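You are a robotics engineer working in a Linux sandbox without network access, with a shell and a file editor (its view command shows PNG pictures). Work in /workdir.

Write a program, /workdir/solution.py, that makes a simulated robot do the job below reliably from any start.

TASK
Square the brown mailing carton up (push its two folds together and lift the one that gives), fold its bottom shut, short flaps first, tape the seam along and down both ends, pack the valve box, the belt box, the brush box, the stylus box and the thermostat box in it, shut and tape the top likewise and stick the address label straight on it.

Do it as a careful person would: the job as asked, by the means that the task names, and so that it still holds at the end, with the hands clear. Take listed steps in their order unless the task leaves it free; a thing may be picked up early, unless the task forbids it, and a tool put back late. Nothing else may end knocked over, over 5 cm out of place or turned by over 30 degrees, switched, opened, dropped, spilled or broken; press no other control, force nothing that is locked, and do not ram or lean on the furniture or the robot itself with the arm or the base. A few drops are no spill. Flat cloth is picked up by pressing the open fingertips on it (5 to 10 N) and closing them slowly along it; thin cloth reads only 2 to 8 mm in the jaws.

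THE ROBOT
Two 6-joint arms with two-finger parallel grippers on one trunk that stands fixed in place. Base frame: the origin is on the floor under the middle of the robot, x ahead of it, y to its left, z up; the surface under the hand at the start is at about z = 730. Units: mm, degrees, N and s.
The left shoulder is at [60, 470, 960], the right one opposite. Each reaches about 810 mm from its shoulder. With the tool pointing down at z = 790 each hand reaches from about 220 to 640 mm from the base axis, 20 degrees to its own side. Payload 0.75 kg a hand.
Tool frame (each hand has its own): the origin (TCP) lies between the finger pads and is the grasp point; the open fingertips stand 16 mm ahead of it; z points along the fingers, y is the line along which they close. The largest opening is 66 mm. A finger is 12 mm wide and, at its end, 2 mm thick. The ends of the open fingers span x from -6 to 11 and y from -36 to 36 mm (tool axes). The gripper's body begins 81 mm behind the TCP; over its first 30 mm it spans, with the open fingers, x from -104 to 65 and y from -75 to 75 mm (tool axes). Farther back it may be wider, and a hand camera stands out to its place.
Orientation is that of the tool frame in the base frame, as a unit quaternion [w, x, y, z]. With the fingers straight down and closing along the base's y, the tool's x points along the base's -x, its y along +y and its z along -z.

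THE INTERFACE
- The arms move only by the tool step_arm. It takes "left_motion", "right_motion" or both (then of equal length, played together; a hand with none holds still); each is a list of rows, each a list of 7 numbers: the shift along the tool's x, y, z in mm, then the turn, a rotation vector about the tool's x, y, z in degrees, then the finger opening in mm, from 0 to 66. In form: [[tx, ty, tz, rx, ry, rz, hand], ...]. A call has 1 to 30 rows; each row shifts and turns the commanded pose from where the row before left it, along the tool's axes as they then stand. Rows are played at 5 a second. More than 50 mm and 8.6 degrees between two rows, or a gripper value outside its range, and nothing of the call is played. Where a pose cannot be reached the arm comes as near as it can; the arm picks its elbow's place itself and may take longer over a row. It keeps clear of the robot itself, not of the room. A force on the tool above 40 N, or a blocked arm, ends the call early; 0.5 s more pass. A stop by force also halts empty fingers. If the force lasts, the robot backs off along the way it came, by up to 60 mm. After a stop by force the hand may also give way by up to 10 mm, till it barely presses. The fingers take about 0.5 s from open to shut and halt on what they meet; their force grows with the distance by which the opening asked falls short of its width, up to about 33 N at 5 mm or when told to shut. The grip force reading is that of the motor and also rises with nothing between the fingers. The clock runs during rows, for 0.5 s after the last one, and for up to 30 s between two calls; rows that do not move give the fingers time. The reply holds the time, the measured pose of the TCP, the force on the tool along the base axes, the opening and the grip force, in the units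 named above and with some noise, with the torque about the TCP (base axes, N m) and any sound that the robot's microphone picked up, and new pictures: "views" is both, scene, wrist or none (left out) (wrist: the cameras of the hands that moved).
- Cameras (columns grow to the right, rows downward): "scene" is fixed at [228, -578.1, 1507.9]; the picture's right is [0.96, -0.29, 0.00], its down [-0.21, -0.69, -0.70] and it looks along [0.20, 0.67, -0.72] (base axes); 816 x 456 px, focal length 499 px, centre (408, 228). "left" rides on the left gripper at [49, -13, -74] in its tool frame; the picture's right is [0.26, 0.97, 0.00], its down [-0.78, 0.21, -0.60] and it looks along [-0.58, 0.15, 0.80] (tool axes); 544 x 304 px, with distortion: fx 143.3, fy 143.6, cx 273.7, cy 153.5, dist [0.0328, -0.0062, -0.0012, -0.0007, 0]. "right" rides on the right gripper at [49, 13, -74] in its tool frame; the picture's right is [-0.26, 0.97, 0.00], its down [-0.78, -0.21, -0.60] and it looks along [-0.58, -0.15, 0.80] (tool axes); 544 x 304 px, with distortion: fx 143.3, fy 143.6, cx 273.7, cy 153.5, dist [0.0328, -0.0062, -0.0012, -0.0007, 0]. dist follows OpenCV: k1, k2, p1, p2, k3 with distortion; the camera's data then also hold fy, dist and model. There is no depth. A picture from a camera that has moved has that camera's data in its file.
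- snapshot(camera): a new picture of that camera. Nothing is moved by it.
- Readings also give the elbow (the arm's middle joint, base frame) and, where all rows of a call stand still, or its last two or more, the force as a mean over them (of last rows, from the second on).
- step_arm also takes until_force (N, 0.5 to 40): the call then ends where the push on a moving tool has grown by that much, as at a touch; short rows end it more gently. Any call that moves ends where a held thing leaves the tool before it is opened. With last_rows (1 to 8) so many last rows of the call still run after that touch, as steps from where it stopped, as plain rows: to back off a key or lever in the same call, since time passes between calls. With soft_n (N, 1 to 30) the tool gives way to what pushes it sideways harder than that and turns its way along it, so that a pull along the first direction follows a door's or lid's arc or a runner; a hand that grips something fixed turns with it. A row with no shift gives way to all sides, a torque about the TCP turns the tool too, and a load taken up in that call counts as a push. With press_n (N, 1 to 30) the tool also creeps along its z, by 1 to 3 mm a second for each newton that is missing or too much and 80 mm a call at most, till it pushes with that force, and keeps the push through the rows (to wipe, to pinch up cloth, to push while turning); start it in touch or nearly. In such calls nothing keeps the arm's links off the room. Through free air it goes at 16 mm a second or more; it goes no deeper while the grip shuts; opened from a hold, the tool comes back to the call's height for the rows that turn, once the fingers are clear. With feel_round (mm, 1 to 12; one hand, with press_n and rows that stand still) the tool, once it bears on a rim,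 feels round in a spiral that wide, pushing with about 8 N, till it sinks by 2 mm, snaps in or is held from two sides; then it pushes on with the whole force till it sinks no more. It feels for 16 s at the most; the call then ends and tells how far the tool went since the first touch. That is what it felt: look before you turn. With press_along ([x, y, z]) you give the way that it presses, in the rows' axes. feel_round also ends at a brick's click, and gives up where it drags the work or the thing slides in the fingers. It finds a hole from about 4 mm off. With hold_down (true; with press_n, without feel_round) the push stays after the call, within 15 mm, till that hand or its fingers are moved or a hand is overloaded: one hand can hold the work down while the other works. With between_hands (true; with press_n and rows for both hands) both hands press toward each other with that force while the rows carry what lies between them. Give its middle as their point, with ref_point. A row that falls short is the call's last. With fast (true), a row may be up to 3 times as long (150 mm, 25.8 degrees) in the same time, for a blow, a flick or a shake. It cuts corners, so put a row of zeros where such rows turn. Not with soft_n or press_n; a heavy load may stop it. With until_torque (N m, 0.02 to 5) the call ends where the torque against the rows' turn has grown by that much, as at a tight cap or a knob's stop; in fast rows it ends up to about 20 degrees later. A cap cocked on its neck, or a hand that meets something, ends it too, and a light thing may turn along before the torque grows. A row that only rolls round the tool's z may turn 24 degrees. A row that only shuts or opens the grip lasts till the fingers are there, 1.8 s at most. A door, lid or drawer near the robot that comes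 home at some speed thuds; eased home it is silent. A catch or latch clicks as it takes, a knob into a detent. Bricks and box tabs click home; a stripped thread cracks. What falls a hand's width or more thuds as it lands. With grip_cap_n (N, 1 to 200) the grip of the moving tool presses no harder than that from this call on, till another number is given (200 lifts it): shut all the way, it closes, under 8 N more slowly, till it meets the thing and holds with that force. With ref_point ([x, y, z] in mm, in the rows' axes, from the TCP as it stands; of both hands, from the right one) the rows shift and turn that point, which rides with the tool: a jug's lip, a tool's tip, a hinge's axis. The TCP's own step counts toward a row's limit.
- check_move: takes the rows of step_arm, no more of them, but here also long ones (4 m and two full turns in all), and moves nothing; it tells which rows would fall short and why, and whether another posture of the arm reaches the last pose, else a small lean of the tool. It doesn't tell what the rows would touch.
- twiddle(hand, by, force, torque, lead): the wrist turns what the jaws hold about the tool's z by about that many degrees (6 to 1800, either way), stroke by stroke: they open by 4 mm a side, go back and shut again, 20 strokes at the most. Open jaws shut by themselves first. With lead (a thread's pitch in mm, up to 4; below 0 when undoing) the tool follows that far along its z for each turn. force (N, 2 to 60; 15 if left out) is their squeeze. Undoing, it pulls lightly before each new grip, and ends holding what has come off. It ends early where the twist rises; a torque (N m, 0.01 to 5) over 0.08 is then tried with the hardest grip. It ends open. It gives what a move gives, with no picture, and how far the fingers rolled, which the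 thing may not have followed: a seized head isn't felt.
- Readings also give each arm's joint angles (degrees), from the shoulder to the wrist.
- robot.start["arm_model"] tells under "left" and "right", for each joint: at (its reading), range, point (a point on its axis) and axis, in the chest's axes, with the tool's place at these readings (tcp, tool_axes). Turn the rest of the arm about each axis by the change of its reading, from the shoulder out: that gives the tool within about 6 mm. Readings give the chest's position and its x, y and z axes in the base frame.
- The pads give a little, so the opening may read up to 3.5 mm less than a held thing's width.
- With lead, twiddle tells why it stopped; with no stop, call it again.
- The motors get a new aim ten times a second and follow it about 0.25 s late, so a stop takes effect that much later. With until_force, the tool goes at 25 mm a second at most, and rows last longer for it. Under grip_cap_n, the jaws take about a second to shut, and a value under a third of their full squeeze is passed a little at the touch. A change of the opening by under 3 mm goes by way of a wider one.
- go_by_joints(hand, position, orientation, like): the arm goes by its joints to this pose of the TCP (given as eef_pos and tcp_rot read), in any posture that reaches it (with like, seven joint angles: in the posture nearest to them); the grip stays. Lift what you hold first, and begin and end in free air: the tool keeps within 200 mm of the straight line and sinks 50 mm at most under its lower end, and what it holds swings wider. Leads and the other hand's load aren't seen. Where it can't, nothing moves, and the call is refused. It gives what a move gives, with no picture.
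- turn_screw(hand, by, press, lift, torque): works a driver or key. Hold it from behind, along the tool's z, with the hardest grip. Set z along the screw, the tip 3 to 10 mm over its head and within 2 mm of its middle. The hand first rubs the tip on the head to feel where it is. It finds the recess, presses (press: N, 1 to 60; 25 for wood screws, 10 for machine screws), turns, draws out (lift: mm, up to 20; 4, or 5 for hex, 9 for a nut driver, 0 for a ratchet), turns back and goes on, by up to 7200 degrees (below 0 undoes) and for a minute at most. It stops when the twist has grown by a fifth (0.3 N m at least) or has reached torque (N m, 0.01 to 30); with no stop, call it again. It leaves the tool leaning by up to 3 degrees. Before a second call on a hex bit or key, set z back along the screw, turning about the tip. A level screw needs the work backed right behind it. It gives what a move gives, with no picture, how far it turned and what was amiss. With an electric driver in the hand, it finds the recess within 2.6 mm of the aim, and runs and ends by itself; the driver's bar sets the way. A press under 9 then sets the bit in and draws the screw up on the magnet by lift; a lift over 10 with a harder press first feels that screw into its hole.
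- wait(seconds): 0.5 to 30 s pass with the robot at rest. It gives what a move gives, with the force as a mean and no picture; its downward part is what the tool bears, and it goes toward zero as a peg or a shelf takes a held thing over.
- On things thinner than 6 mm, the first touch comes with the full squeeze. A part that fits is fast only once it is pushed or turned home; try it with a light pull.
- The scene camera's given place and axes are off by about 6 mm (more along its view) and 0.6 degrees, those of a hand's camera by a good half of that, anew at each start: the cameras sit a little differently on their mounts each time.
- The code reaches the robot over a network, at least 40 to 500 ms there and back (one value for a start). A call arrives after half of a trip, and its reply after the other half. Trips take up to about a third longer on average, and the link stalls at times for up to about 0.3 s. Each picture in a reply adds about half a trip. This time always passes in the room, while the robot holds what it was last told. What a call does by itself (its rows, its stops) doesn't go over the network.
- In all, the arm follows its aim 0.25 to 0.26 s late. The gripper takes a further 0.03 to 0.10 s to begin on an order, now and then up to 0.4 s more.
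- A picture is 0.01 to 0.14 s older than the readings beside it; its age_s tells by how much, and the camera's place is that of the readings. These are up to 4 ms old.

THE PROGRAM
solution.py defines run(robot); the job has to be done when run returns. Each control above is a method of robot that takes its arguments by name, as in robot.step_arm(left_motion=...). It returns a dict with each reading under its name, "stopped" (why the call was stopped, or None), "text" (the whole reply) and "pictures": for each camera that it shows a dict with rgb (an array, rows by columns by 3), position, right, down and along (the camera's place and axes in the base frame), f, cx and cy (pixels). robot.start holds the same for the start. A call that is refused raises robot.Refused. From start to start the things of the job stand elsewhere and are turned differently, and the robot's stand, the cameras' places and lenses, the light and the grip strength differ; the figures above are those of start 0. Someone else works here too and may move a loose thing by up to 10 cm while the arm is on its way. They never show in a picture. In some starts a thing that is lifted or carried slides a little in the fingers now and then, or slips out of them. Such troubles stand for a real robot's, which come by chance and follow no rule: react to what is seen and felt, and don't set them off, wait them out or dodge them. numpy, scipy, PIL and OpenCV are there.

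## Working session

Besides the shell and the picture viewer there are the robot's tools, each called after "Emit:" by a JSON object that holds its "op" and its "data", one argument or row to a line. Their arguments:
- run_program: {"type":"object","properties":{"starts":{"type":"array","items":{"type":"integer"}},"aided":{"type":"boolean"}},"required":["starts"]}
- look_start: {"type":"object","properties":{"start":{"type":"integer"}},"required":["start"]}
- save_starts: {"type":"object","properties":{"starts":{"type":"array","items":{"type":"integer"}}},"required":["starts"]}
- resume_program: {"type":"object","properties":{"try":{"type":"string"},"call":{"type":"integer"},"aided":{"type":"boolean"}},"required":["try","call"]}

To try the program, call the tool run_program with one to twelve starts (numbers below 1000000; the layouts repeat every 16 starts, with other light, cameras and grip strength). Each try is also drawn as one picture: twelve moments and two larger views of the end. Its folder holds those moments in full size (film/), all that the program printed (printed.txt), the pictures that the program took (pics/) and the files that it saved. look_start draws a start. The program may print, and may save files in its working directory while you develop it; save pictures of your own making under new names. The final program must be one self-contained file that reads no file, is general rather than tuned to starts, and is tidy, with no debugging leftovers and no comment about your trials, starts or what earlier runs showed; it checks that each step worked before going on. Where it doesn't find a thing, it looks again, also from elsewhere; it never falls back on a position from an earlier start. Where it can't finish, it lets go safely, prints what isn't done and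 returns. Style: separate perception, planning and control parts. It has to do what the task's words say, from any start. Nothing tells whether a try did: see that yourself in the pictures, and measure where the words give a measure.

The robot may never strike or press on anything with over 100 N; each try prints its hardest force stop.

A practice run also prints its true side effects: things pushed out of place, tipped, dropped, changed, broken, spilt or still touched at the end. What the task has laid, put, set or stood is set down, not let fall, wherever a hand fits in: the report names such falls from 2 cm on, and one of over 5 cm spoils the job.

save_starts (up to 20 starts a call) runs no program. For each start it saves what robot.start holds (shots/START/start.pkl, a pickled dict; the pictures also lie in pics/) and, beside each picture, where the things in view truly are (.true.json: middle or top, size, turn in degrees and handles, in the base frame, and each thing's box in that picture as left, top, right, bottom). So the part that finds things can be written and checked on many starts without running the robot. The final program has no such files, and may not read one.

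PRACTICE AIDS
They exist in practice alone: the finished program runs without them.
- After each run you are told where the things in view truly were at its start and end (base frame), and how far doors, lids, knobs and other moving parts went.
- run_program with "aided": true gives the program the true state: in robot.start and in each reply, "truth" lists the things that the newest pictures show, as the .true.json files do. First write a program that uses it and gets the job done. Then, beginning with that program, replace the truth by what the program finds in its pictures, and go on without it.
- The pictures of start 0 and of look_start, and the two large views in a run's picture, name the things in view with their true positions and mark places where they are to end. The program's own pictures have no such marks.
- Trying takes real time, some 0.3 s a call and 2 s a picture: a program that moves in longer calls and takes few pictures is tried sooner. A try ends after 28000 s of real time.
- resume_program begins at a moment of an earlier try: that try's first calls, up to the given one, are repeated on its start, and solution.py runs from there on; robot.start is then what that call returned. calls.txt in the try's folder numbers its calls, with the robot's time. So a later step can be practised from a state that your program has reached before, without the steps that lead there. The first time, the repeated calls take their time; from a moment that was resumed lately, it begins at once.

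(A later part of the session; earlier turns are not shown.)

```bash
cd /workdir; cat src/e_job.py src/b_control.py
```

```text
# ======================================================================================
# The job: each step looks, acts and checks; one that fails is begun again from a new look
# ======================================================================================

# Joint angles (left, right) from which the hand cameras see the whole table, spread so that they show the joints' offsets.
SURVEY = [((-12, 11, 129, 89, -40, -38), (53, -3, 123, 52, 31, 21)), ((-11, 15, 105, -28, 72, -33), (61, 16, 99, -17, 64, -82)),
          ((-69, 8, 108, 20, 47, -105), (40, 38, 59, 9, 109, 12)), ((-65, 2, 128, 62, 40, 90), (45, -1, 111, -11, 95, 73)),
          ((-58, 18, 99, 16, 106, 66), (19, 2, 135, -84, -27, 46)), ((-40, 29, 77, -17, 68, 136), (3, 12, 107, 20, 68, 58)),
          ((-25, 0, 100, 0, 80, 0), (5, 0, 100, 0, 80, 0))]
VIEWPOINTS = [(0, 320, 57), (20, 280, 68), (-15, 360, 50)]      # aside, distance, pitch
END_ON = [(35, 270, 45), (25, 300, 52), (40, 240, 45)]
RAISED = dict(left=0, right=0, near=0, far=0)


class Undone(Trouble):
    """The work of an earlier step has to be done again."""

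    def __init__(self, why, step):
        super().__init__(why)
        self.step = step


class Job:
    def __init__(self, robot):
        self.body = Body(robot)
        self.eyes = Eyes(self.body)
        self.room = Room({})
        self.moves = Moves(self.body, self.room)
        self.carton, self.form, self.views = None, {}, []
        self.doubts = []        # the places and forms that the carton may have, if a move on it has not been checked
        self.packed = set()
        self.failures = 0       # of the step in hand

    # ---- looking ----

    def survey(self):
        body, views = self.body, []
        for hand in SIDE:
            body.anchor(hand)
        for shift in np.zeros(6), vec(-5, -6, 0, 0, 8, 15):
            for left, right in SURVEY:
                body.swing(0, left=left + shift, right=right + shift)
                body.wait(0.5)
                views += self.eyes.shoot('left', 'right')
            body.swing(**PARK)
            views += self.eyes.shoot('scene')
            things = self.eyes.calibrate(views)
            if things:
                break
        else:
            raise Trouble('not all things of the job are to be seen')
        for hand in SIDE:
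            body.arms[hand].offset = self.eyes.rigs[hand][:6].copy()
            body.anchor(hand)
        self.room.things, self.doubts = things, [(things[FLAT], {})]

    def expect(self, place, form):
        self.carton, self.form = place, form
        shape = carton_shape(form)
        self.room.carton = (place, shape.low, shape.high)

    def intend(self, place=None, **angles):
        """Notes where the next move is to take the carton, and which of its angles it is to change."""
        self.doubts = [(place or self.carton, {**self.form, **angles})] + [(self.carton, self.form)] * (place is not None)

    def see_carton(self, good=lambda form: True, viewpoints=VIEWPOINTS, hands=tuple(HANDS)):
        """Finds the carton, from ever new viewpoints till it is seen to be `good`, and tells whether it is."""
        options, found = self.doubts or [(self.carton, self.form)], False
        self.expect(*options[0])
        for k, viewpoint in enumerate(viewpoints):
            height = self.room.carton[2][2]
            self.moves.gaze(*viewpoint, **{hand: self.carton.point(60 * HANDS[hand], 0, 0.6 * height) for hand in hands})
            self.views = self.eyes.shoot(*hands)
            seen = self.eyes.likeliest(self.views, options, 60 + 50 * k, 20 + 12 * k)
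            if seen:
                (place, angles), form = seen
                self.expect(place, {**form, 'skew': angles['skew']} if angles.get('skew', 90) < 70 else {})
                self.doubts, found = [], True
                if good(angles):
                    return True
        if not found:
            raise Trouble('the carton is not to be seen as it should be')
        return False

    def see(self, hand, shape, reach=120, turn=45):
        """Finds a thing anew with one hand's camera."""
        guess = self.room.things[shape]
        for viewpoint in VIEWPOINTS:
            self.moves.gaze(*viewpoint, **{hand: guess.origin})
            place = self.eyes.find(self.eyes.shoot(hand), shape, guess, reach, turn)
            if place:
                self.room.things[shape] = place
                return place
        raise Trouble('it is not to be seen')

    def last_look(self, shape, place, *cameras):
        """Just before a first touch: the thing's place as seen from close by, if it still is about where it was."""
        seen = self.eyes.confirm(self.eyes.shoot(*cameras), shape, place)
        if seen is None:
            raise Trouble('it has been moved')
        return seen

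    @property
    def rim(self):
        return self.carton.shifted(0, 0, self.form['rim'])

    @property
    def upright(self):
        return self.form.get('rim') == FOOT_RIM

    # ---- the steps ----

    def clear_flat(self):
        """Draws the flat carton to where both hands have room at its folds."""
        spot = self.room.choose(SQUARING)
        for slack in 11, 11, 14, 18:
            if self.room.shortfall(SQUARING, self.carton, spot) < slack:
                return
            self.intend(spot)
            self.moves.slide_flat(self.carton, spot, lambda: self.last_look(FLAT, self.carton, *HANDS))
            self.see_carton()
        raise Trouble('the flat carton does not come to a free place')

    def square(self):
        if not self.form:
            self.clear_flat()
        skew = self.form.get('skew', 90)
        if skew > 12:
            flat = self.carton.shifted(78 - 80 * cos_sin(skew)[1], 0, 0) if self.form else self.carton
            self.intend(flat.shifted(-110, 0, 0), skew=0)
            self.doubts.append((flat.shifted(-50, 0, 0), dict(skew=40)))
            self.moves.square_up(flat, 90 - skew, lambda: self.last_look(FLAT, flat, *HANDS))
            if not self.see_carton(lambda form: form.get('skew', 90) <= 12):
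                raise Trouble('the carton has not stayed square')

    def stand(self):
        if 'rim' not in self.form:
            if self.form.get('skew', 90) > 15:
                raise Undone('the carton has fallen flat', self.square)
            goal = self.room.choose(PACKING)
            self.intend(goal, rim=HEAD_RIM, skew=0, **RAISED)
            self.moves.stand_on_head(self.carton, goal)
            if not self.see_carton(lambda form: 'rim' in form):
                raise Trouble('the carton does not stand')

    def bring(self, station):
        """Moves the standing carton to where the next work can be done. A tube with no flap folded is limp and is spared that."""
        goal, limp = self.room.choose(station), not self.upright and self.form['left'] == 0
        for slack in 10, 15, 25:
            if self.room.shortfall(station, self.carton, goal) < slack + 15 * limp:
                return
            self.intend(goal, skew=0)
            self.moves.carry(self.carton, goal, self.upright)
            self.see_carton()
        raise Trouble('the carton does not come to its place')

    def flare(self):
        self.bring(PACKING)
        folded = self.form['near'] > 0
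        angle = 95 if self.upright or folded else 62
        self.intend(near=-0.55 * angle, far=-0.55 * angle)
        self.moves.flare_long_flaps(self.rim, angle, folded)
        if not self.see_carton(lambda form: max(form['near'], form['far']) < 0):
            raise Trouble('a flap has not stayed open')

    def fold_short(self):
        self.bring(PACKING)
        self.intend(left=90, right=90)
        self.moves.fold_short_flaps(self.rim, self.upright)
        self.see_carton()

    def fold_long(self):
        self.bring(PACKING)
        self.intend(near=51, far=51)
        try:
            self.moves.fold_long_flaps(self.rim, self.upright)
        except Trouble as trouble:
            raise Undone(trouble, self.flare if self.failures % 2 else self.fold_long)
        self.see_carton()

    def tape(self):
        self.bring(TAPING)
        self.intend()
        self.moves.hold_shut(self.rim)
        self.moves.mark('held')
        self.check_shut()
        gun = self.see('right', GUN)
        self.moves.take_gun(gun, lambda: self.last_look(GUN, gun, 'right'))
        self.moves.tape(self.rim)
        self.moves.park('left')
        self.moves.put_gun_back()
        self.intend(near=90, far=90)
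        if not self.see_carton(lambda form: self.eyes.taped(self.views, self.rim) > 0.7, END_ON):
            self.form.update(near=51, far=51)
            raise Trouble('the tape does not cover the seam and its ends')

    def check_shut(self):
        """With the left hand on the long flaps: both have to lie flat. One that stands up has shoved the carton aside."""
        for viewpoint in VIEWPOINTS:
            self.moves.gaze(*viewpoint, right=self.rim.point(60, 0, -40))
            seen = self.eyes.carton(self.eyes.shoot('right'), {**self.form, 'near': 90, 'far': 90}, self.carton, 20, 10)
            if seen and min(seen[1]['near'], seen[1]['far']) > 45 and seen[0].gap(self.carton) < 18:
                return self.expect(self.carton.toward(seen[0], 0.7), self.form)
        raise Undone('a long flap does not lie flat', self.fold_long)

    def turn_over(self):
        if not self.upright:
            goal = self.room.choose(PACKING)
            self.intend(goal, rim=FOOT_RIM, skew=0, **RAISED)
            self.moves.turn_over(self.carton, goal)
            if not self.see_carton(lambda form: form['rim'] == FOOT_RIM):
                raise Trouble('the carton is still upside down')

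    def pack(self, name):
        if name in self.packed:
            return
        shape, size = BOX_SHAPES[name], BOXES[name]
        self.bring(PACKING)
        box = self.see('left', shape)
        self.moves.pick(name, box, size, lambda place: self.last_look(shape, place, 'left'))
        self.moves.stow(name, size, self.carton)
        del self.room.things[shape]
        self.packed.add(name)

    def label(self):
        def spot():
            self.see_carton(hands=['left'])
            return self.rim.shifted(0, -41, 1.5)

        self.bring(PACKING)
        label = self.see('right', LABEL)
        self.moves.take_label(label, lambda: self.eyes.confirm(self.eyes.shoot('right'), LABEL, label))
        self.moves.lay_label(self.rim.shifted(0, -41, 1.5), spot)
        self.see_carton()
        self.moves.rub_label(self.rim.shifted(0, -41, 1.5))
        self.see_carton()
        self.eyes.find(self.views, LABEL, self.rim.shifted(0, -41, 2), 50, 40)

    def steps(self):
        def shutting(side):
            return [(f'fold the short {side} flaps', self.fold_short), (f'fold the long {side} flaps', self.fold_long),
                    (f'tape the {side}', self.tape)]

        return [('find the things', self.survey), ('square the carton up', self.square), ('stand it on its top flaps', self.stand),
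                ('spread the long bottom flaps', self.flare), *shutting('bottom'),
                ('turn the carton over', self.turn_over), ('spread the long top flaps', self.flare),
                *((f'pack the {name} box', partial(self.pack, name)) for name in BOXES),
                ('see the packed carton', self.see_carton), *shutting('top'), ('stick the label on', self.label),
                ('clear the hands', self.moves.park)]

    # ---- running the steps ----

    def run(self, at=0):
        """Goes through the steps, and gives the names of those that are left undone."""
        steps = self.steps()
        tries = [0] * len(steps)
        while at < len(steps):
            (name, step), self.failures = steps[at], tries[at]
            self.moves.begin(at, name)
            try:
                if self.doubts:
                    self.see_carton()
                step()
                at += 1
            except (Trouble, self.body.robot.Refused) as trouble:
                print(f'Trouble with "{name}": {trouble}')
                self.moves.let_go()
                tries[at] += 1
                if tries[at] == 4:
                    break
                if isinstance(trouble, Undone):
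                    at = max(k for k in range(at + 1) if steps[k][1] == trouble.step)
        return [name for name, _ in steps[at:]]


def run(robot):
    undone = Job(robot).run()
    print('Not done: ' + ', '.join(undone) if undone else 'The carton is packed, taped and labelled.')
# ======================================================================================
# Control: true poses and wanted forces are turned into rows for the soft, sagging arms
# ======================================================================================

STIFFNESS = np.radians(vec(80, 265, 227, 38, 66, 10.4))     # N m per degree of each joint
FRICTION = vec(0.22, 0.57, 0.45, 0.17, 0.11, 0.33)          # degrees by which a joint stops short
UNCARRIED = (0.7, 0.8, 0.1)                                 # kg that sag at elbow, wrist and hand
FINGERTIP = vec(0, 0, 16)
NO_FORCE = np.zeros(3)


class Trouble(Exception):
    """A step did not come off."""


class FellShort(Trouble):
    """An arm could not follow its rows."""


class Way:
    """A way point: the tool's point `at` goes to `p` and pushes there with the force `push`."""

    def __init__(self, p, R, grip=None, push=NO_FORCE, at=np.zeros(3)):
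        self.R, self.grip, self.push, self.at = R, grip, np.asarray(push, float), at
        self.p = np.asarray(p, float)

    def point(self, at):
        return self.p + self.R @ (at - self.at)

    def toward(self, goal, share):
        start = self.point(goal.at)
        return Way(start + share * (goal.p - start), self.R @ rot(share * rotvec(self.R.T @ goal.R)),
                   goal.grip, self.push + share * (goal.push - self.push), goal.at)

    def moved(self, shift=NO_FORCE, grip=None, push=NO_FORCE):
        return Way(self.p + shift, self.R, grip, push, self.at)

    @property
    def tcp(self):
        return self.p - self.R @ self.at


class Place:
    """Where a thing stands: its origin and the way its first axis points."""

    def __init__(self, origin, yaw):
        self.origin, self.yaw, self.R = np.asarray(origin, float), float(yaw), rz(yaw)

    def point(self, *local):
        return self.origin + self.R @ vec(*local)

    def local(self, point):
        return (point - self.origin) @ self.R

    def shifted(self, *local, turn=0.0):
        return Place(self.point(*local), self.yaw + turn)

    def toward(self, other, share):
        return Place(self.origin + share * (other.origin - self.origin), self.yaw + share * wrap(other.yaw - self.yaw))

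    def gap(self, other, radius=100.0):
        """By how much a point `radius` from the origin differs, at most, between the two places."""
        return np.linalg.norm((self.origin - other.origin)[:2]) + radius * abs(np.radians(wrap(self.yaw - other.yaw)))

    def way(self, local, R, grip=None, push=NO_FORCE, at=FINGERTIP):
        return Way(self.point(*local), self.R @ R, grip, self.R @ push, at)


class Arm:
    """One arm's calibration, what it was last told, and the model of its sag and friction."""

    def __init__(self, hand):
        self.hand = hand
        self.offset = np.zeros(6)       # true joint angles less the read ones
        self.bias = np.zeros(6)         # what the sag model was seen to miss
        self.drag = np.zeros(6)         # the way in which each joint last slid
        self.load = (0.0, np.zeros(3))  # mass and centre of what the hand carries
        self.grip = 66.0
        self.q = self.aim = self.command = None

    def lead(self, q, way, drag):
        """By how much the motors must be told to go beyond q to get there and push as wanted."""
        points, axes, tcp, R = chain(self.hand, q)
        loads = [(points[2], 9.81 * UNCARRIED[0] * Z, 2), (points[3], 9.81 * UNCARRIED[1] * Z, 3),
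                 (tcp - 100 * R[:, 2], 9.81 * UNCARRIED[2] * Z, 6),
                 (tcp + R @ self.load[1], 9.81 * self.load[0] * Z, 6), (tcp + R @ way.at, way.push, 6)]
        torque = np.zeros(6)
        for place, force, joints in loads:
            torque[:joints] += (np.cross(place - points, force) * axes).sum(1)[:joints] / 1000
        return torque / STIFFNESS + drag * FRICTION + self.bias

    def rows(self, steps):
        """Rows for a list of (joint angles, way point), each with the state that it leaves."""
        q, drag, command, grip, out = self.q, self.drag, self.command, self.grip, []
        for q_next, way in steps:
            drag = np.clip(drag + (q_next - q) / 0.25, -1, 1)
            q, grip = q_next, grip if way.grip is None else float(way.grip)
            p, R = forward(self.hand, q - self.offset + self.lead(q, way, drag))
            shift, turn = command[1].T @ (p - command[0]), rotvec(command[1].T @ R)
            shift *= min(1, 49.5 / max(np.linalg.norm(shift), 1e-9))
            turn *= min(1, 8.5 / max(np.linalg.norm(turn), 1e-9))
            command = (command[0] + command[1] @ shift, command[1] @ rot(turn))
            out.append(([float(v) for v in (*shift, *turn, grip)], (q, way, drag, command, grip)))
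        return out

    def within_stops(self, q):
        return vec(*q[:5], self.offset[5] + np.clip(q[5] - self.offset[5], -173, 173))

    def solve(self, ways):
        q, steps = self.q, []
        for way in ways:
            q_next = inverse(self.hand, way.tcp, way.R, q)
            if q_next is None or np.abs(q_next - q).max() > 45:
                raise Trouble(f'the {self.hand} hand cannot reach {way.p.round()}')
            q = self.within_stops(q_next)
            steps.append((q, way))
        return steps


class Body:
    """Both arms and the link to the robot."""

    def __init__(self, robot):
        self.robot, self.reply = robot, robot.start
        self.arms = {hand: Arm(hand) for hand in SIDE}

    def joints(self, hand):
        return read_joints(self.reply, hand) + self.arms[hand].offset

    def where(self, hand, at=np.zeros(3)):
        """The measured true pose, as a way point of the tool's point `at`."""
        p, R = forward(hand, self.joints(hand))
        return Way(p + R @ at, R, at=at)

    def aim(self, hand):
        return self.arms[hand].aim

    def lag(self, hand):
        """By how much the tool lies off its aim."""
        return self.where(hand, self.aim(hand).at).p - self.aim(hand).p

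    def width(self, hand):
        return self.reply[hand + '_grip_width']

    def force(self, hand):
        return vec(*self.reply.get(hand + '_mean force', self.reply[hand + '_force']))

    def twist(self, hand):
        """The size of the torque about the tool's z, in N m, less that of the load's weight."""
        R, (mass, centre) = self.aim(hand).R, self.arms[hand].load
        return abs((self.reply[hand + '_moment'] + cross(R @ centre, 9.81e-3 * mass * Z)) @ R[:, 2])

    def anchor(self, hand, q=None):
        """Gives the arm an absolute command, so that the rows after it start from a known one."""
        arm = self.arms[hand]
        now = self.joints(hand)
        q = now if q is None else q
        arm.q, arm.aim = q, Way(*forward(hand, q))
        arm.drag, arm.bias = np.clip((q - now) / 0.25, -1, 1), np.zeros(6)
        told = q - arm.offset + arm.lead(q, arm.aim, arm.drag)
        arm.command = p, R = forward(hand, told)
        x, y, z, w = Rotation.from_matrix(R).as_quat()
        like = np.insert(told * JOINT_SIGN[hand], 2, 0.0)
        self.reply = self.robot.go_by_joints(hand=hand, position=p.tolist(), orientation=[w, x, y, z],
                                             like=like.tolist())

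    def play(self, steps, still=0, **options):
        """Plays (joint angles, way point) steps of one or both arms together."""
        count = max(len(s) for s in steps.values()) + still
        rows = {hand: self.arms[hand].rows(s + s[-1:] * (count - len(s))) for hand, s in steps.items()}
        for first in range(0, count, 30):
            part = {hand: r[first:first + 30] for hand, r in rows.items()}
            self.reply = self.robot.step_arm(**{hand + '_motion': [row for row, _ in r] for hand, r in part.items()},
                                             **options)
            for hand, r in part.items():
                arm = self.arms[hand]
                arm.q, arm.aim, arm.drag, arm.command, arm.grip = r[-1][1]
            if self.reply['stopped']:
                for hand in part:
                    arm = self.arms[hand]
                    arm.q, arm.aim, arm.command = self.joints(hand), self.where(hand), read_pose(self.reply, hand)
                raise Trouble(self.reply['stopped'])
            if 'out of reach' in self.reply['text']:
                for hand in part:
                    self.anchor(hand)
                raise FellShort('an arm cannot follow its path')

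    def move(self, speed=30.0, turn=6.0, still=0, **paths):
        """Straight moves through way points, given by hand; the two hands keep in step."""
        paths = {hand: [w] if isinstance(w, Way) else w for hand, w in paths.items()}
        last = {hand: self.arms[hand].aim for hand in paths}
        fine = {hand: [] for hand in paths}
        for goals in zip(*paths.values()):
            pairs = [(last[hand], goal) for hand, goal in zip(paths, goals)]
            count = max(int(np.ceil(max(np.linalg.norm(b.p - a.point(b.at)) / speed,
                                        np.linalg.norm(b.tcp - a.tcp) / 40,
                                        np.linalg.norm(rotvec(a.R.T @ b.R)) / turn,
                                        np.linalg.norm(b.push - a.push) / 6, 1e-3))) for a, b in pairs)
            for hand, (a, b) in zip(paths, pairs):
                fine[hand] += [a.toward(b, (i + 1) / count) for i in range(count)]
                last[hand] = b
        self.play({hand: self.arms[hand].solve(ways) for hand, ways in fine.items()}, still)

    def swing(self, grip=None, **goals):
        """Moves in free air, straight in the joints, to joint angles given by hand."""
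        count = 1
        while True:
            steps = {}
            for hand, goal in goals.items():
                path = [between(self.arms[hand].q, goal, i / count) for i in range(count + 1)]
                steps[hand] = [(q, Way(*forward(hand, q), grip)) for q in path]
            excess = max(max(np.linalg.norm(b.p - a.p) / 42, np.linalg.norm(rotvec(a.R.T @ b.R)) / 7.5,
                             np.abs(qb - qa).max() / 12)
                         for s in steps.values() for (qa, a), (qb, b) in zip(s, s[1:]))
            if excess <= 1:
                break
            count = max(count + 1, int(count * excess))
        try:
            self.play({hand: s[1:] for hand, s in steps.items()})
        except FellShort:
            for hand, goal in goals.items():
                self.anchor(hand, goal)

    def wait(self, seconds):
        self.reply = self.robot.wait(seconds=seconds)

    def settle(self, *hands, within=1.5, tries=2):
        """In free air: takes out what the arms are seen to lie off their aims."""
        for _ in range(tries):
            off = [hand for hand in hands if np.linalg.norm(self.lag(hand)) > within]
            if not off:
                return
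            for hand in off:
                arm = self.arms[hand]
                miss = arm.q - self.joints(hand)
                miss[np.abs(miss) < 0.07] = 0
                arm.bias = np.clip(arm.bias + miss, -4, 4)
                arm.drag = np.where(miss * arm.drag < 0, 0.8 * np.sign(miss), arm.drag)
            self.play({hand: [(self.arms[hand].q, self.aim(hand))] for hand in off})
```

```bash
cd /workdir; cat src/d1_layout.py src/c2_eyes.py; cat dev/full.py
```

```text
# ======================================================================================
# Planning, part 1: where on the table the carton is worked on
# ======================================================================================

def ring(us, vs, z):
    """Points about 25 mm apart round a level rectangle."""
    along, across = (np.linspace(*ends, 2 + int(ends[1] - ends[0]) // 25) for ends in (us, vs))
    return np.vstack([block(along, vs, [z]), block(us, across, [z])])


class Station:
    """What a part of the job asks of the carton's place, in the carton's frame: the points that carton and hands
    sweep, those that need the table under them, and the places that the wrists must reach."""

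    def __init__(self, x, y, yaw, swept, resting, wrists):
        self.wish, self.swept, self.resting, self.wrists = Place((x, y, TABLE_Z), yaw), np.vstack(swept), resting, wrists


SQUARING = Station(380, -80, -90,
                   [ring((-215, 190), (-131, 131), 0), ring((-302, -190), (-31, 31), 18), ring((-345, -190), (-75, 75), 55),
                    ring((190, 225), (-31, 31), 5), ring((190, 309), (-50, 50), 58), ring((190, 327), (-75, 75), 90)],
                   block((-190, 190), (-85, 85), [0]), [('right', (-30, 0, 310))])
PACKING = Station(360, 55, -76,
                  [ring((-150, 140), (-90, 90), 0), ring((-200, 113), (-90, 90), 30), ring((113, 285), (-109, -43), 40),
                   ring((113, 333), (-112, 57), 65), ring((-293, 250), (-50, 50), 72), ring((-113, 113), (-152, 152), 95)],
                  block((-60, 60), (-70, 70), [0]), [('right', (99, -58, 440)), ('left', (6, 0, 400)), ('left', (-149, 175, 400))])
TAPING = Station(385, -30, -57,
                 [ring((-125, 125), (-90, 90), 0), ring((-165, 165), (-40, 40), 65), ring((-240, 230), (-50, 50), 92)],
                 np.vstack([block((-113, 113), [0], [0]), block((-60, 60), (-80, 80), [0])]),
                 [('right', (-257, -193, 309)), ('left', (-143, 166, 410)), ('right', (262, 0, 320))])


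def distance(points, place, low, high):
    """How far points lie outside a block; negative inside it."""
    beyond = np.maximum(low - place.local(points), place.local(points) - high)
    return np.linalg.norm(np.maximum(beyond, 0), axis=-1) + np.minimum(beyond.max(-1), 0)


GRIPPER = np.vstack([block((-6, 11), (-35, 0, 35), [16]), block((-15, 15), (-75, 0, 75), (-111, -81)),
                     block((-104, -60), (-21, 21), (-128, -92)), block([65], (-25, 25), (-111, -66)),
                     block((-28, 28), (-28, 28), (-140, -190, -235))])


class Room:
    """The table and what stands on it: `things` maps shapes to places, `carton` is the block that the carton fills."""

    def __init__(self, things):
        self.things, self.carton = things, None
        self.carried = {hand: np.zeros((0, 3)) for hand in SIDE}

    def blocks(self):
        things = self.things
        return [(Place(TABLE_Z * Z, 0), (-400, -700, -100), (175, 700, 103)),       # the robot's stand
                (things[TABLE], (415, -820, -50), (700, -200, 60)),                 # the cluttered back of the table
                (things[TABLE], (490, -820, -50), (700, -390, 290)),
                (things[TABLE], (208, 3, -50), (700, 110, 900)),                    # the partition at its left end
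                (things[LABEL], (-36, -60, -120), (86, 60, 3)), (things[LABEL], (-57, -38, -20), (0, 38, 3)),
                (things[GUN], (-14, -62, -50), (153, 63, 56)), (things[GUN], (-157, -29, -50), (0, -6, 44)),
                (things[BOARD], (-100, -150, -50), (100, 150, 9)),
                *((things[shape], vec(*BOXES[name]) * (-0.5, -0.5, -1), vec(*BOXES[name]) * (0.5, 0.5, 1))
                  for name, shape in BOX_SHAPES.items() if shape in things)]

    def strain(self, station, origins, yaw):
        """For an array of origins: by how much the station lacks room, table and reach there."""
        def spread(points):
            return origins[:, None] + np.asarray(points, float) @ rz(yaw).T

        swept = spread(station.swept)
        lacks = [20 - distance(swept, *solid).min(1) for solid in self.blocks()]
        lacks.append(-self.things[TABLE].local(spread(station.resting))[..., 0].min(1))
        lacks += [0.6 * (np.linalg.norm(spread([wrist])[:, 0] - shoulder(hand), axis=1) - 545) for hand, wrist in station.wrists]
        return np.linalg.norm(np.maximum(lacks, 0), axis=0)

    def choose(self, station):
        """The place near the wished one that suits the station best."""
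        wish = best = station.wish
        for step in (24, 8, 3):
            span = np.arange(-3, 4) * step
            origins, options = best.origin + block(span, span, [0]), []
            for turned in best.yaw + span / 6:
                cost = (self.strain(station, origins, turned) ** 2 + (np.linalg.norm(origins - wish.origin, axis=1) / 10) ** 2
                        + ((turned - wish.yaw) / 1.5) ** 2)
                options.append((cost.min(), Place(origins[cost.argmin()], turned)))
            best = min(options, key=lambda option: option[0])[1]
        return best

    def shortfall(self, station, place, best):
        """By how much the place is worse than the best one."""
        here, there = (self.strain(station, p.origin[None], p.yaw)[0] for p in (place, best))
        return here - there

    def detour(self, flat, goal):
        """The place by way of which the flat carton slides to the goal with the least rubbing on other things."""
        def cost(via):
            path = [a.toward(b, share) for a, b in ((flat, via), (via, goal)) for share in np.linspace(0.1, 1, 8)]
            points = np.array([place.origin + ring((-190, 190), (-131, 131), 4) @ place.R.T for place in path])
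            rubbing = sum((np.maximum(10 - distance(points, *solid).min(1), 0) ** 2).sum() for solid in self.blocks())
            return rubbing + flat.gap(via) + via.gap(goal)

        middle = flat.toward(goal, 0.5)
        return min((Place(middle.origin + shift, flat.toward(goal, share).yaw)
                    for shift in block((0, -25, -50, 20), (0, 25, 50, 80, -25), [0]) for share in (0.5, 0.1, 1)), key=cost)

    def gap(self, points):
        return min(points[:, 2].min() - TABLE_Z, *(distance(points, *solid).min() for solid in self.blocks() + [self.carton] if solid))

    def leeway(self, moving, **joints):
        """How near the moving arms come to anything, the other arm included, in this posture."""
        clouds = {}
        for hand, q in joints.items():
            points, _, tcp, R = chain(hand, q)
            forearm = np.linspace(points[2], points[3], 5) - 30 * Z
            clouds[hand] = np.vstack([tcp + np.vstack([GRIPPER, self.carried[hand]]) @ R.T, forearm])
        return min(self.gap(np.vstack([clouds[hand] for hand in moving])),
                   np.linalg.norm(clouds['left'][:, None] - clouds['right'], axis=2).min() - 15)

    def route(self, starts, goals):
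        """The legs of a swing that keeps clear: straight if that will do, else with the arms raised on the way."""
        def posture(a, b, share):
            return {**starts, **{hand: between(a[hand], b[hand], share) for hand in goals}}

        def raised(joints, by):
            return {hand: np.maximum(joints[hand] - vec(0, by, 0, 0, 0, 0), JOINT_LOW + 20 * vec(0, 1, 0, 0, 0, 0)) for hand in goals}

        def spare(joints):
            """The leeway beyond what is asked, which grows with the distance from the swing's ends."""
            asked = (leeway + 0.25 * min(np.linalg.norm(forward(hand, joints[hand])[0] - forward(hand, end[hand])[0]) for hand in goals)
                     for end, leeway in ends)
            return self.leeway(goals, **joints) - min(42, *asked)

        ends, options = [(end, self.leeway(goals, **end)) for end in (starts, {**starts, **goals})], []
        for first, last in (0, 0), (12, 0), (0, 12), (15, 15), (30, 10), (10, 30), (30, 30), (45, 45):
            legs = [raised(starts, first)] * (first > 0) + [raised(goals, last)] * (last > 0) + [goals]
            options.append((min(spare(posture(a, b, share)) for a, b in zip([starts] + legs, legs)
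                                for share in np.linspace(0, 1, 3 + int(max(np.abs(b[h] - a[h]).max() for h in goals) / 8))), legs))
            if options[-1][0] >= -5:
                break
        return max(options, key=lambda option: option[0])[1]
# ======================================================================================
# Perception, part 2: the things of the job. Their frames lie on the table unless told otherwise
# ======================================================================================

BOXES = {'valve': (104, 38, 38), 'belt': (84, 55, 24), 'brush': (66, 42, 28), 'stylus': (50, 36, 22), 'thermostat': (46, 46, 32)}
BOX_PAINTS = {'valve': 'red', 'belt': 'blue', 'brush': 'green', 'stylus': 'yellow', 'thermostat': 'orange'}
BOX_SHAPES = {name: Shape(BOX_PAINTS[name] + ' white', [block((-0.5, 0.5), (-0.5, 0.5), (0, 1)) * size], step=5)
              for name, size in BOXES.items()}

TABLE = Shape('table', [block((0, 700), (-1170, 0), (-0.2, 0))], step=16)
BOARD = Shape('card', [block((-100, 100), (-150, 150), (0, 9))])
LABEL = Shape('white', [block((-57, 57), (-38, 38), (0, 0.3))], step=6)
GUN = Shape('red orange', [drum(38, 11, 52, (4, 54)), block((-155, -25), (-28.5, -6.5), (14, 44))], step=6)
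FLAT = Shape('card', [wedge((-50, 50), (-189.5, 0, 7), (190.5, 7, 12.5)), block((-186, 27), (-131, 131), (0, 3)),
                      wedge((-128, 128), (-187, 4.5, 7.5), (-33, 9.5, 12.5)), block((-27, 187), (-131.5, 131.5), (9.5, 12.5)),
                      wedge((-128, 128), (33, 1, 4), (187, 6, 9))])

# The erected carton: u runs along its length from its left end to its right one. The rims are the long flaps' hinges.
HEAD_RIM, FOOT_RIM = 182.0, 103.0
CARTON_PAINT = 'card orange'
SPREADS = {'skew': 20, 'near': 90, 'far': 90}


def lying(skew):
    """The opened carton on its front wall, with the end walls leaning to the right by this angle."""
    c, s = cos_sin(skew)
    return [np.vstack([block((shift - 112, shift + 112), (-130, 130), [z]) for shift, z in ((-80 * s, 0), (80 * s, 3 + 163 * c))])]


def standing(rim, skew, left, right, near, far):
    """The carton on its top flaps or on its bottom. The upper flaps are at 0 degrees when upright and at 90 when shut."""
    c, s = cos_sin(skew)
    along, across = 113 * X, 83 * vec(s, c, 0)
    solids = [np.array([a * along + b * across + z * Z for a in (-1, 1) for b in (-1, 1) for z in (0, rim)])]
    for angle, middle, hinge in (left, -along, across), (right, along, across), (near, -across, along), (far, across, along):
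        inward = unit(cross(Z, hinge)) * -np.sign(cross(Z, hinge) @ middle)
        c, s = cos_sin(angle)
        solids.append(np.array([middle + rim * Z + a * hinge + b * (c * Z + s * inward) + t * (c * inward - s * Z)
                                for a in (-0.97, 0.97) for b in (0, 79) for t in (0, 3)]))
    return solids


def carton_solids(**form):
    return standing(**form) if 'rim' in form else lying(**form)


def carton_shape(form):
    """The carton's shape for its form: no entry when flat, only the skew when opened, and all angles when it stands."""
    return Shape(CARTON_PAINT, carton_solids(**form)) if form else FLAT


class Eyes:
    """Takes pictures, calibrates the arms and cameras on them, and finds things in them."""

    def __init__(self, body):
        self.body, self.table = body, None
        self.rigs = {camera: np.zeros(len(spread)) for camera, spread in RIG_SPREAD.items()}
        self.casts = {camera: np.zeros(2) for camera in RIG_SPREAD}

    def shoot(self, *cameras):
        views = [View(camera, self.body.robot.snapshot(camera=camera)['pictures'][camera], self.body.reply) for camera in cameras]
        return self.correct(views)

    def correct(self, views):
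        for view in views:
            view.cast, view.table = self.casts[view.camera], self.table
            view.adjust(self.rigs[view.camera])
        return views

    @staticmethod
    def match(views, shape, guess, reach=110, turn=35):
        """The best place for the shape near the guess, the share of its outline that fits there, and how many points do."""
        size = max(np.linalg.norm(hull.points[:, :2], axis=1).max() for hull in shape.solids)
        step, results = np.clip(size / 7, 7, 15), []
        for widely in False, True:
            start = search(views, shape, guess, reach, turn, step) if widely else guess
            things = {shape: search(views, shape, start, step, min(turn, np.degrees(3 * step / size)), step / 3)}
            fit(views, things, (6, 4, 3, 2))
            results.append((things[shape], *agreement(views, shape, things[shape])))
            if results[-1][1] > 0.75 and results[-1][2] > 25:
                break
        return max(results, key=lambda result: result[1] * result[2])

    def find(self, views, shape, guess, reach=110, turn=35, share=0.5):
        place, fitting, count = self.match(views, shape, guess, reach, turn)
        return place if fitting >= share and count >= 14 else None

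    def carton(self, views, form, guess, reach, turn):
        """The carton's place and angles, given those to be expected, and how well they fit; None if the pictures don't show it so."""
        place = self.match(views, carton_shape(form), guess, reach, turn)[0]
        if form:
            place, form = moulded(views, CARTON_PAINT, carton_solids, place, form, {k: SPREADS[k] for k in SPREADS if k in form})
        shape = carton_shape(form)
        things = {shape: place}
        fit(views, things, (3, 2))
        fitting, count = agreement(views, shape, things[shape])
        return (things[shape], form, fitting) if fitting >= 0.55 and count >= 40 else None

    def likeliest(self, views, options, reach, turn):
        """Of several (place, form) that the carton may have, the best fitting: its place and angles as seen, and the form."""
        found = []
        for guess, form in options:
            seen = self.carton(views, form, guess, reach, turn)
            if seen:
                found.append((seen[2] + 0.08 * (form is options[0][1]), seen[:2], form))
                if seen[2] > 0.72:
                    break
        return max(found, key=lambda f: f[0])[1:] if found else None

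    def confirm(self, views, shape, place):
        """The place refined on these pictures, or None if they show that the thing is not about there."""
        seen, fitting, count = self.match(views, shape, place, 12, 6)
        return seen if fitting >= 0.3 and seen.gap(place, shape.high[0]) < 14 else None

    @staticmethod
    def taped(views, rim):
        """The least share, of the seam and of 35 mm down each end, that is seen to have the tape's deeper colour."""
        path = np.array([s for s in range(-148, 149, 4) if abs(abs(s) - 113.5) > 7], float)
        on_top = np.abs(path) < 113.5
        points = rim.origin + np.stack([path.clip(-113.5, 113.5), 0 * path, np.minimum(115 - np.abs(path), 1.5)], 1) @ rim.R.T
        normals = np.where(on_top[:, None], Z, np.sign(path)[:, None] * rim.R[:, 0])
        seen, taped = np.zeros((2, len(path)), bool)
        for view in views:
            pixels, sight = view.project(points + np.multiply.outer([-50, 0, 50], rim.R[:, 1])[:, None]), view.pose[0] - points
            clear = (sample(view.clear, pixels[1]) > 0.99) & ((sight * normals).sum(1) > 0.2 * np.linalg.norm(sight, axis=1))
            near, middle, far = np.linalg.norm(sample(view.chroma().astype(np.float32), pixels), axis=2)
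            seen |= clear
            taped |= clear & (middle > np.maximum(near, far) + 0.1)
        return min(taped[part].sum() / max(seen[part].sum(), 3) for part in (on_top, path < -113.5, path > 113.5))

    def calibrate(self, views):
        """Works out the joint offsets and camera mounts together with the places of all things. None if one is missing."""
        self.casts = {camera: colour_cast([view for view in views if view.camera == camera]) for camera in self.rigs}
        self.correct(views)
        left, right = ([view for view in views if view.camera == hand] for hand in SIDE)
        things = {FLAT: search(views, FLAT, Place((400, -40, TABLE_Z), -92), 160, 45, 22),
                  TABLE: search(views, TABLE, Place((240, 567, TABLE_Z), 0), 130, 0, 20)}
        fit(views, things, (20, 16, 12, 8, 6, 4), self.rigs)
        self.correct(views)
        table = things[TABLE]
        things[LABEL] = self.find(right, LABEL, table.shifted(340, -840, 75), 130, 45, 0.4)
        things[GUN] = self.find(right, GUN, table.shifted(220, -990, 0), 140, 60, 0.4)
        for shape in BOX_SHAPES.values():
            things[shape] = self.find(left, shape, table.shifted(210, -200, 9), 190, 90, 0.4)
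        if None in things.values():
            return None
        middle = np.mean([things[shape].point(0, 0, -9) for shape in BOX_SHAPES.values()], axis=0)
        things[BOARD] = self.match(views, BOARD, Place(middle, things[BOX_SHAPES['valve']].yaw + 90), 25, 10)[0]
        fit(views, things, (5, 3, 2, 2), self.rigs)
        self.table = things[TABLE]
        self.correct(views)
        return things if min(agreement(side, FLAT, things[FLAT])[0] for side in (left, right)) > 0.5 else None
"""Runs the job with logging, overlays and checkpoints."""
import sys; sys.path.insert(0,'/workdir/dev')
from data import *
import exp, io, time
SH={'FLAT':FLAT,'TABLE':TABLE,'BOARD':BOARD,'LABEL':LABEL,'GUN':GUN,**BOX_SHAPES}; SN={id(v):k for k,v in SH.items()}
fmt=lambda p:'none' if p is None else f'({p.origin[0]:.0f},{p.origin[1]:.0f},{p.yaw:.1f})'
class P(pickle.Pickler):
    def persistent_id(s,o): return SN.get(id(o)) or ('robot' if isinstance(o,Tap) else None)
class U(pickle.Unpickler):
    def persistent_load(s,k): return SH.get(k) or s.tap
    def find_class(s,m,n): return getattr(exp,n) if m=='exp' else super().find_class(m,n)
TAP=[None]
def angles():
    d={t['name'][21:].replace(' flap','').replace(' bottom','B').replace(' top','T').replace(' wall','W').replace('left','l').replace('right','r').replace('front','f').replace('back','b'):round(t['now']) for t in TAP[0].now if 'now' in t}
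    return ' '.join(f'{k}={d[k]}' for k in sorted(d,key=lambda k:k[::-1]))
def true_of(shape):
    T=TAP[0].truth; n=SN.get(id(shape))
    try:
        if n=='FLAT': return flat_truth(T)
        if n: t=T[{'LABEL':'address label','GUN':'red tape gun'}.get(n,n+' box')]; return Place(t['centre'],t['yaw'])
        t=T['brown mailing carton']; c=V(*t['centre'])
        if c[2]>750: c+=heading(t['yaw']+90)*(81.5 if c[2]>830 else -81.5)
        return Place(c,t['yaw'])
    except KeyError: return None
def true_carton(T):
    n='brown mailing carton'; g=lambda k:T.get(n+' '+k,{}).get('now',np.nan); t=T[n]; c=V(*t['centre']); lw=g('left wall')
    if c[2]<750: return Place(V(*(c+80*cos_sin(lw)[0]*heading(t['yaw']))[:2],730),t['yaw']),dict(skew=90-lw)
    head=c[2]>830; s=1 if head else -1; c=c+81.5*heading(t['yaw']+s*lw); k='bottom' if head else 'top'
    return Place(V(*c[:2],730),t['yaw']),dict(skew=s*(90-lw),left=g(f'left {k} flap'),right=g(f'right {k} flap'),near=g(f"{'front' if head else 'back'} {k} flap"),far=g(f"{'back' if head else 'front'} {k} flap"))
def overlay(views,things):
    ims=[cv2.resize(draw(v,things),(544,304),interpolation=cv2.INTER_AREA) for v in views]; cv2.imwrite(f'o{TAP[0].n:03d}.jpg',np.hstack(ims))
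_match=Eyes.match
def match(views,shape,guess,*a):
    r=_match(views,shape,guess,*a)
    if len(views)<6:
        if id(shape) in SN: print(f'  {TAP[0].n} see {SN[id(shape)]} {fmt(r[0])} {r[1]:.2f} {r[2]} guess {fmt(guess)} true {fmt(true_of(shape))}')
        overlay(views,{shape:r[0]})
    return r
Eyes.match=staticmethod(match)
_carton=Eyes.carton
def carton(s,views,form,guess,*a):
    r=_carton(s,views,form,guess,*a)
    if form:
        try: p,tf=true_carton(TAP[0].truth); t=f'true {fmt(p)} '+' '.join(f'{v:.0f}' for v in tf.values())
        except Exception: t=''
        if r: sh=carton_shape(r[1]); overlay(views,{sh:r[0]}); print(f'  {TAP[0].n} carton {fmt(r[0])}',*[round(r[1][k]) for k in SPREADS if k in form],'%.2f %d'%agreement(views,sh,r[0]),'guess',fmt(guess),t)
        else: print(f'  {TAP[0].n} carton NOT FOUND',t)
    return r
Eyes.carton=carton
_shoot=Eyes.shoot
def shoot(s,*c):
    vs=_shoot(s,*c)
    for v in vs: v.raw=v.rgb.astype(np.uint8)
    return vs
Eyes.shoot=shoot
PICS=set()
def mark(s,name):
    b=s.body; o=[]
    if name in PICS: r=b.robot.snapshot(camera='scene'); cv2.imwrite(f'v{b.robot.n:03d}_scene{name}.png',r['pictures']['scene']['rgb'][...,::-1]); o=[angles()]
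    if name=='gun':
        if s.body.arms['right'].q[3]==0: b.robot.snapshot(camera='right')
        return
    if len(name)<15:
        for h in SIDE: a=b.aim(h); w=b.where(h,a.at); o+=[h[0],'dp',(w.p-a.p).round(),'F',b.force(h).round(),b.width(h)]
    print(' ',b.robot.n,'--',name,*o)
Moves.mark=mark
_taped=Eyes.taped
def taped(views,rim):
    r=_taped(views,rim); print('   taped %.2f'%r); return r
Eyes.taped=staticmethod(taped)
class Stop(Exception): pass
def runner(state=None,until=None,pics=(),extra=None,hook=None,patience=99):
    def run(robot):
        tap=TAP[0]=Tap(robot); PICS.update(pics); out=sys.stdout; sys.stdout=open('dev.txt','w',buffering=1); first=0; seen=set(); count=[0]
        st=state(robot) if callable(state) else state
        if st:
            u=U(open(glob.glob(f'/workdir/runs/{st[0]}*/ck_{st[1]}.pkl')[0],'rb')); u.tap=tap; job,tap.n,first=u.load()
        else: job=Job(tap)
        def begin(m,k,name):
            if until is not None and k>=until: raise Stop()
            print(f'STEP {k} {name} call {tap.n} t={job.body.reply["clock"]:.0f}')
            r=job.body.reply; job.body.reply={k:v for k,v in r.items() if k!='pictures'}; job.views=[]
            P(open(f'ck_{k}.pkl' if k not in seen else f'ck_{k}_{tap.n}.pkl','wb')).dump((job,tap.n,k)); seen.add(k)
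            if hook: hook(job,k)
        Moves.begin=begin
        def let_go(m):
            e=sys.exc_info(); print('   at',[f'{f.name}:{f.lineno}' for f in traceback.extract_tb(e[2])[1:]],'call',tap.n); print('trouble',tap.n,str(e[1])[:90],file=out)
            tap.snapshot(camera='scene'); print('  ',angles()); count[0]+=1
            if count[0]>patience: raise Stop()
            return _let_go(m)
        Moves.let_go=let_go
        try:
            if extra: extra(job)
            else: print('UNDONE',len(job.run(first)),file=out)
            print('END',tap.n,job.body.reply['clock'])
        except Stop: print('STOPPED',tap.n)
        except Exception as e:
            print('FAILED',repr(e),[f'{f.name}:{f.lineno}' for f in traceback.extract_tb(e.__traceback__)[1:]]); print('FAILED',repr(e),file=out)
        finally: pickle.dump(tap.log,open('log.pkl','wb')); sys.stdout=out
    return run
_let_go=Moves.let_go
def by_clock(*options):
    def pick(robot):
        def t(o):
            u=U(open(glob.glob(f'/workdir/runs/{o[0]}*/ck_{o[1]}.pkl')[0],'rb')); u.tap=None; r=u.load()[0].body.reply
            return abs(r['clock']-robot.start['clock'])+np.abs(V(*r['left_eef_pos'])-robot.start.get('left_eef_pos',r['left_eef_pos'])).sum()
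        return min(options,key=t)
    return pick
```

```bash
cd /workdir/dev; python3 tp.py 070; cat tp.py; ls ../runs | grep 070
```

```text
070 20 217 gun -5,9,-0 taped 1.00 
   98,-2,-46:2.8/0.87 89,-2,-46:3.4/0.68 84,0,-46:3.9/0.79 78,1,-46:4.3/0.86 73,1,-46:5.1/0.93 71,-2,-26:5.2/0.89R 70,-1,-7:5.3/0.92R 117,2,20:0.1/0.11 91,3,24:0.5/0.10 55,-2,9:2.1/0.61RR 12,-1,9:2.2/0.58RR -36,1,12:2.2/0.46R -64,4,20:2.1/0.04R -97,-2,11:0.7/0.85 -132,-3,-16:0.3/0.12R -107,7,-10:2.3/0.64R -100,1,-35:2.8/0.51 -101,1,-50:2.9/0.08
070 21 185 gun -7,-5,-1 taped 1.00 
   103,-0,-44:1.9/1.05R 100,-3,-25:2.1/1.06R 100,-1,-5:2.1/1.09R 113,0,19:0.3/0.01 89,1,21:0.4/0.04 56,1,16:0.2/0.51RR 14,-0,16:0.2/0.47R -34,0,17:0.2/0.24RR -61,1,18:0.1/0.46R -96,-2,14:0.3/1.02R -133,-5,-17:0.3/0.09R -116,1,-14:0.9/0.83R -113,0,-37:1.3/0.72R -112,-0,-57:1.4/0.68
070 23 191 gun -8,-6,-1 taped 0.00 
   97,-2,-45:2.7/0.83 89,-3,-45:3.4/0.64 84,-0,-43:3.9/0.73 78,1,-42:4.6/0.72 73,1,-42:5.0/0.85 70,-1,-23:5.3/0.82R 69,-2,-4:5.5/0.87R 120,4,22:0.2/0.14 94,3,27:0.1/0.13 57,-3,8:3.3/0.61RR 15,-2,8:3.0/0.56R -33,1,11:3.0/0.52RR -59,7,21:2.9/0.15R -99,-2,12:0.9/0.73R -130,-4,-17:0.4/0.09R -101,5,-11:2.7/0.57 -98,2,-33:2.9/0.41S -101,1,-50:2.9/0.10
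070 23 275 gun -7,-6,-1 Trouble with "tape t 
   94,-0,-46:3.2/0.79 86,-2,-47:4.0/0.71 81,-1,-47:4.5/0.74 75,-1,-47:4.9/0.79 75,2,-26:4.9/0.95 74,-1,-7:4.9/0.94R 117,2,19:1.2/0.16 110,5,24:1.1/0.56R 104,1,26:1.6/0.60 100,0,27:2.1/0.68 93,-0,30:2.4/0.58 66,-3,34:0.3/0.04 54,-2,6:3.9/0.68RR 12,-3,6:3.9/0.65RR -37,2,10:4.0/0.61R -71,-5,0:4.4/0.26RSRS -108,1,5:2.0/0.04RS -130,3,-17:1.7/0.01 -139,2,-19:1.7/0.03 -148,0,-20:1.7/0.06 -156,1,-23:1.7/0.00 -164,1,-25:1.7/0.07 -172,-0,-27:1.7/0.01
070 23 366 gun -9,-7,-2 taped 1.00 
   96,-3,-48:2.9/0.83 88,-3,-48:3.5/0.72 82,-0,-45:4.2/0.75 76,1,-44:4.4/0.80 72,1,-44:5.3/0.84 70,-2,-25:5.3/0.83R 70,-1,-6:5.4/0.99R 119,3,21:0.6/0.14 89,4,27:0.2/0.16R 55,-4,7:3.2/0.68RR 13,1,8:3.2/0.64R -33,2,11:3.2/0.56RR -61,8,21:3.0/0.12R -98,-3,13:0.7/0.69R -131,-2,-15:0.2/0.06R -102,6,-11:2.5/0.52 -94,-0,-20:3.7/0.49 -92,-2,-18:3.9/0.51S -90,-3,-17:4.1/0.52 -88,-2,-16:4.3/0.55 -84,-2,-13:4.7/0.61 -83,2,-25:5.3/0.39 -89,2,-39:5.3/0.23 -92,0,-45:5.4/0.16
070 26 189 gun -6,-3,-1 taped 1.00 
   98,-1,-44:2.5/1.07 94,-3,-22:3.1/0.99R 94,0,-2:3.2/0.97R 111,2,23:0.9/0.11 89,2,24:0.2/0.07 57,-0,16:0.8/0.64R 15,-1,15:0.8/0.53R -34,1,16:0.8/0.40RR -59,3,19:0.5/0.27R -95,-2,14:0.5/0.84R -130,-3,-15:0.4/0.09R -107,3,-13:1.9/0.69 -104,1,-34:2.0/0.55R -103,0,-52:2.4/0.56
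070 27 186 gun -1,-1,-1 taped 0.57 
   103,0,-45:2.0/1.14 99,-2,-25:2.1/1.03R 98,-3,-5:2.3/1.08R 113,2,20:0.5/0.11 90,2,23:0.1/0.08 57,2,18:0.3/0.58SR 15,3,18:0.3/0.57R -33,1,18:0.3/0.35RR -60,2,19:0.4/0.42R -94,-2,13:0.5/1.00R -133,-6,-20:0.2/0.13R -112,2,-18:1.7/0.83R -107,-1,-37:1.8/0.69R -107,-1,-57:1.8/0.58
070 27 262 gun -1,-1,-1 taped 1.00 
   102,-1,-46:2.0/1.08 99,-1,-24:2.3/1.04R 97,-2,-5:2.6/0.98R 116,3,22:0.7/0.11R 93,1,24:-0.1/0.08 58,3,19:0.6/0.57R 16,3,19:0.6/0.54R -32,1,20:0.6/0.31RR -56,3,21:0.1/0.40 -94,-4,14:0.1/0.96R -130,-5,-17:0.1/0.22R -108,2,-12:2.0/0.81R -105,0,-35:2.0/0.58 -105,-1,-56:2.0/0.57
"""tp.py RUNPREFIX..: compact table of the tape passes"""
import sys,glob,re
for d in sorted(sum((glob.glob(f'/workdir/runs/{a}*') for a in sys.argv[1:]),[])):
    o=[]; g=''
    for l in open(d+'/dev.txt'):
        m=re.match(r'\s*(\d+) see GUN \((.*?),(.*?),(.*?)\).*true \((.*?),(.*?),(.*?)\)',l)
        if m: v=list(map(float,m.groups())); g=f'gun {v[1]-v[4]:.0f},{v[2]-v[5]:.0f},{v[3]-v[6]:.0f}'
        m=re.match(r'\s*(\d+) -- \((.*?)\) (\S+) (\S+) (\S+) \[.*?\] (\S+) (.*) \[.*\] ?(\S*)',l)
        if m: o.append(f"{m[3]},{m[4]},{m[5]}:{float(m[6])-21.5:.1f}/{m[8]}"+''.join(w[0] for w in m[7].split(', ') if w!='None').upper()); n=m[1]
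        if o and ('taped' in l or 'Trouble' in l): print(d[-11:].replace('_start',' '),n,g,l.strip()[:20],'\n  ',*o); o=[]
070_start18
070_start20
070_start21
070_start23
070_start24
070_start25
070_start26
070_start27
```

```bash
cd /workdir/runs; for s in 23 27; do echo == $s; grep -n -E "STEP|Trouble|taped|  at " 070*start$s*/dev.txt | cut -c1-170; done
```

```text
== 23
1:STEP 0 find the things call 0 t=0
2:STEP 1 square the carton up call 35 t=80
15:STEP 2 stand it on its top flaps call 76 t=161
19:STEP 3 spread the long bottom flaps call 90 t=195
22:STEP 4 fold the short bottom flaps call 102 t=222
25:STEP 5 fold the long bottom flaps call 114 t=257
30:STEP 6 tape the bottom call 130 t=308
55:   taped 0.00
57:   taped 0.00
59:   taped 0.00
60:Trouble with "tape the bottom": the tape does not cover the seam and its ends
61:   at ['tape:195'] call 216
63:STEP 6 tape the bottom call 223 t=486
91:Trouble with "tape the bottom": the tape gun does not get round the corner
92:   at ['tape:189', 'tape:498', 'roll:465'] call 275
94:STEP 6 tape the bottom call 295 t=626
126:   taped 1.00
127:STEP 7 turn the carton over call 383 t=798
129:STEP 8 spread the long top flaps call 399 t=843
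132:STEP 9 pack the valve box call 411 t=872
136:STEP 10 pack the belt box call 431 t=906
140:STEP 11 pack the brush box call 451 t=943
144:STEP 12 pack the stylus box call 470 t=981
148:STEP 13 pack the thermostat box call 490 t=1016
152:STEP 14 see the packed carton call 510 t=1050
154:STEP 15 fold the short top flaps call 514 t=1054
157:STEP 16 fold the long top flaps call 525 t=1088
161:Trouble with "fold the long top flaps": a long flap does not go down
162:   at ['fold_long:178'] call 534
164:STEP 16 fold the long top flaps call 547 t=1137
169:Trouble with "fold the long top flaps": a long flap does not go down
170:   at ['fold_long:178'] call 560
== 27
1:STEP 0 find the things call 0 t=0
2:STEP 1 square the carton up call 35 t=72
15:STEP 2 stand it on its top flaps call 75 t=143
19:STEP 3 spread the long bottom flaps call 89 t=175
22:STEP 4 fold the short bottom flaps call 99 t=197
25:STEP 5 fold the long bottom flaps call 111 t=229
30:STEP 6 tape the bottom call 127 t=277
52:   taped 0.57
54:   taped 0.43
56:   taped 0.57
57:Trouble with "tape the bottom": the tape does not cover the seam and its ends
58:   at ['tape:195'] call 211
60:STEP 6 tape the bottom call 218 t=433
81:   taped 1.00
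82:STEP 7 turn the carton over call 279 t=550
84:STEP 8 spread the long top flaps call 295 t=592
87:STEP 9 pack the valve box call 307 t=618
91:STEP 10 pack the belt box call 329 t=653
94:Trouble with "pack the belt box": it has been moved
95:   at ['pack:220', 'pick:349', '<lambda>:220', 'last_look:100'] call 337
97:STEP 10 pack the belt box call 345 t=674
101:STEP 11 pack the brush box call 364 t=704
105:STEP 12 pack the stylus box call 384 t=735
109:STEP 13 pack the thermostat box call 404 t=765
113:STEP 14 see the packed carton call 425 t=798
115:STEP 15 fold the short top flaps call 429 t=801
118:STEP 16 fold the long top flaps call 439 t=832
122:Trouble with "fold the long top flaps": a long flap does not go down
123:   at ['fold_long:178'] call 448
125:STEP 16 fold the long top flaps call 461 t=877
130:Trouble with "fold the long top flaps": a long flap does not go down
131:   at ['fold_long:178'] call 474
```

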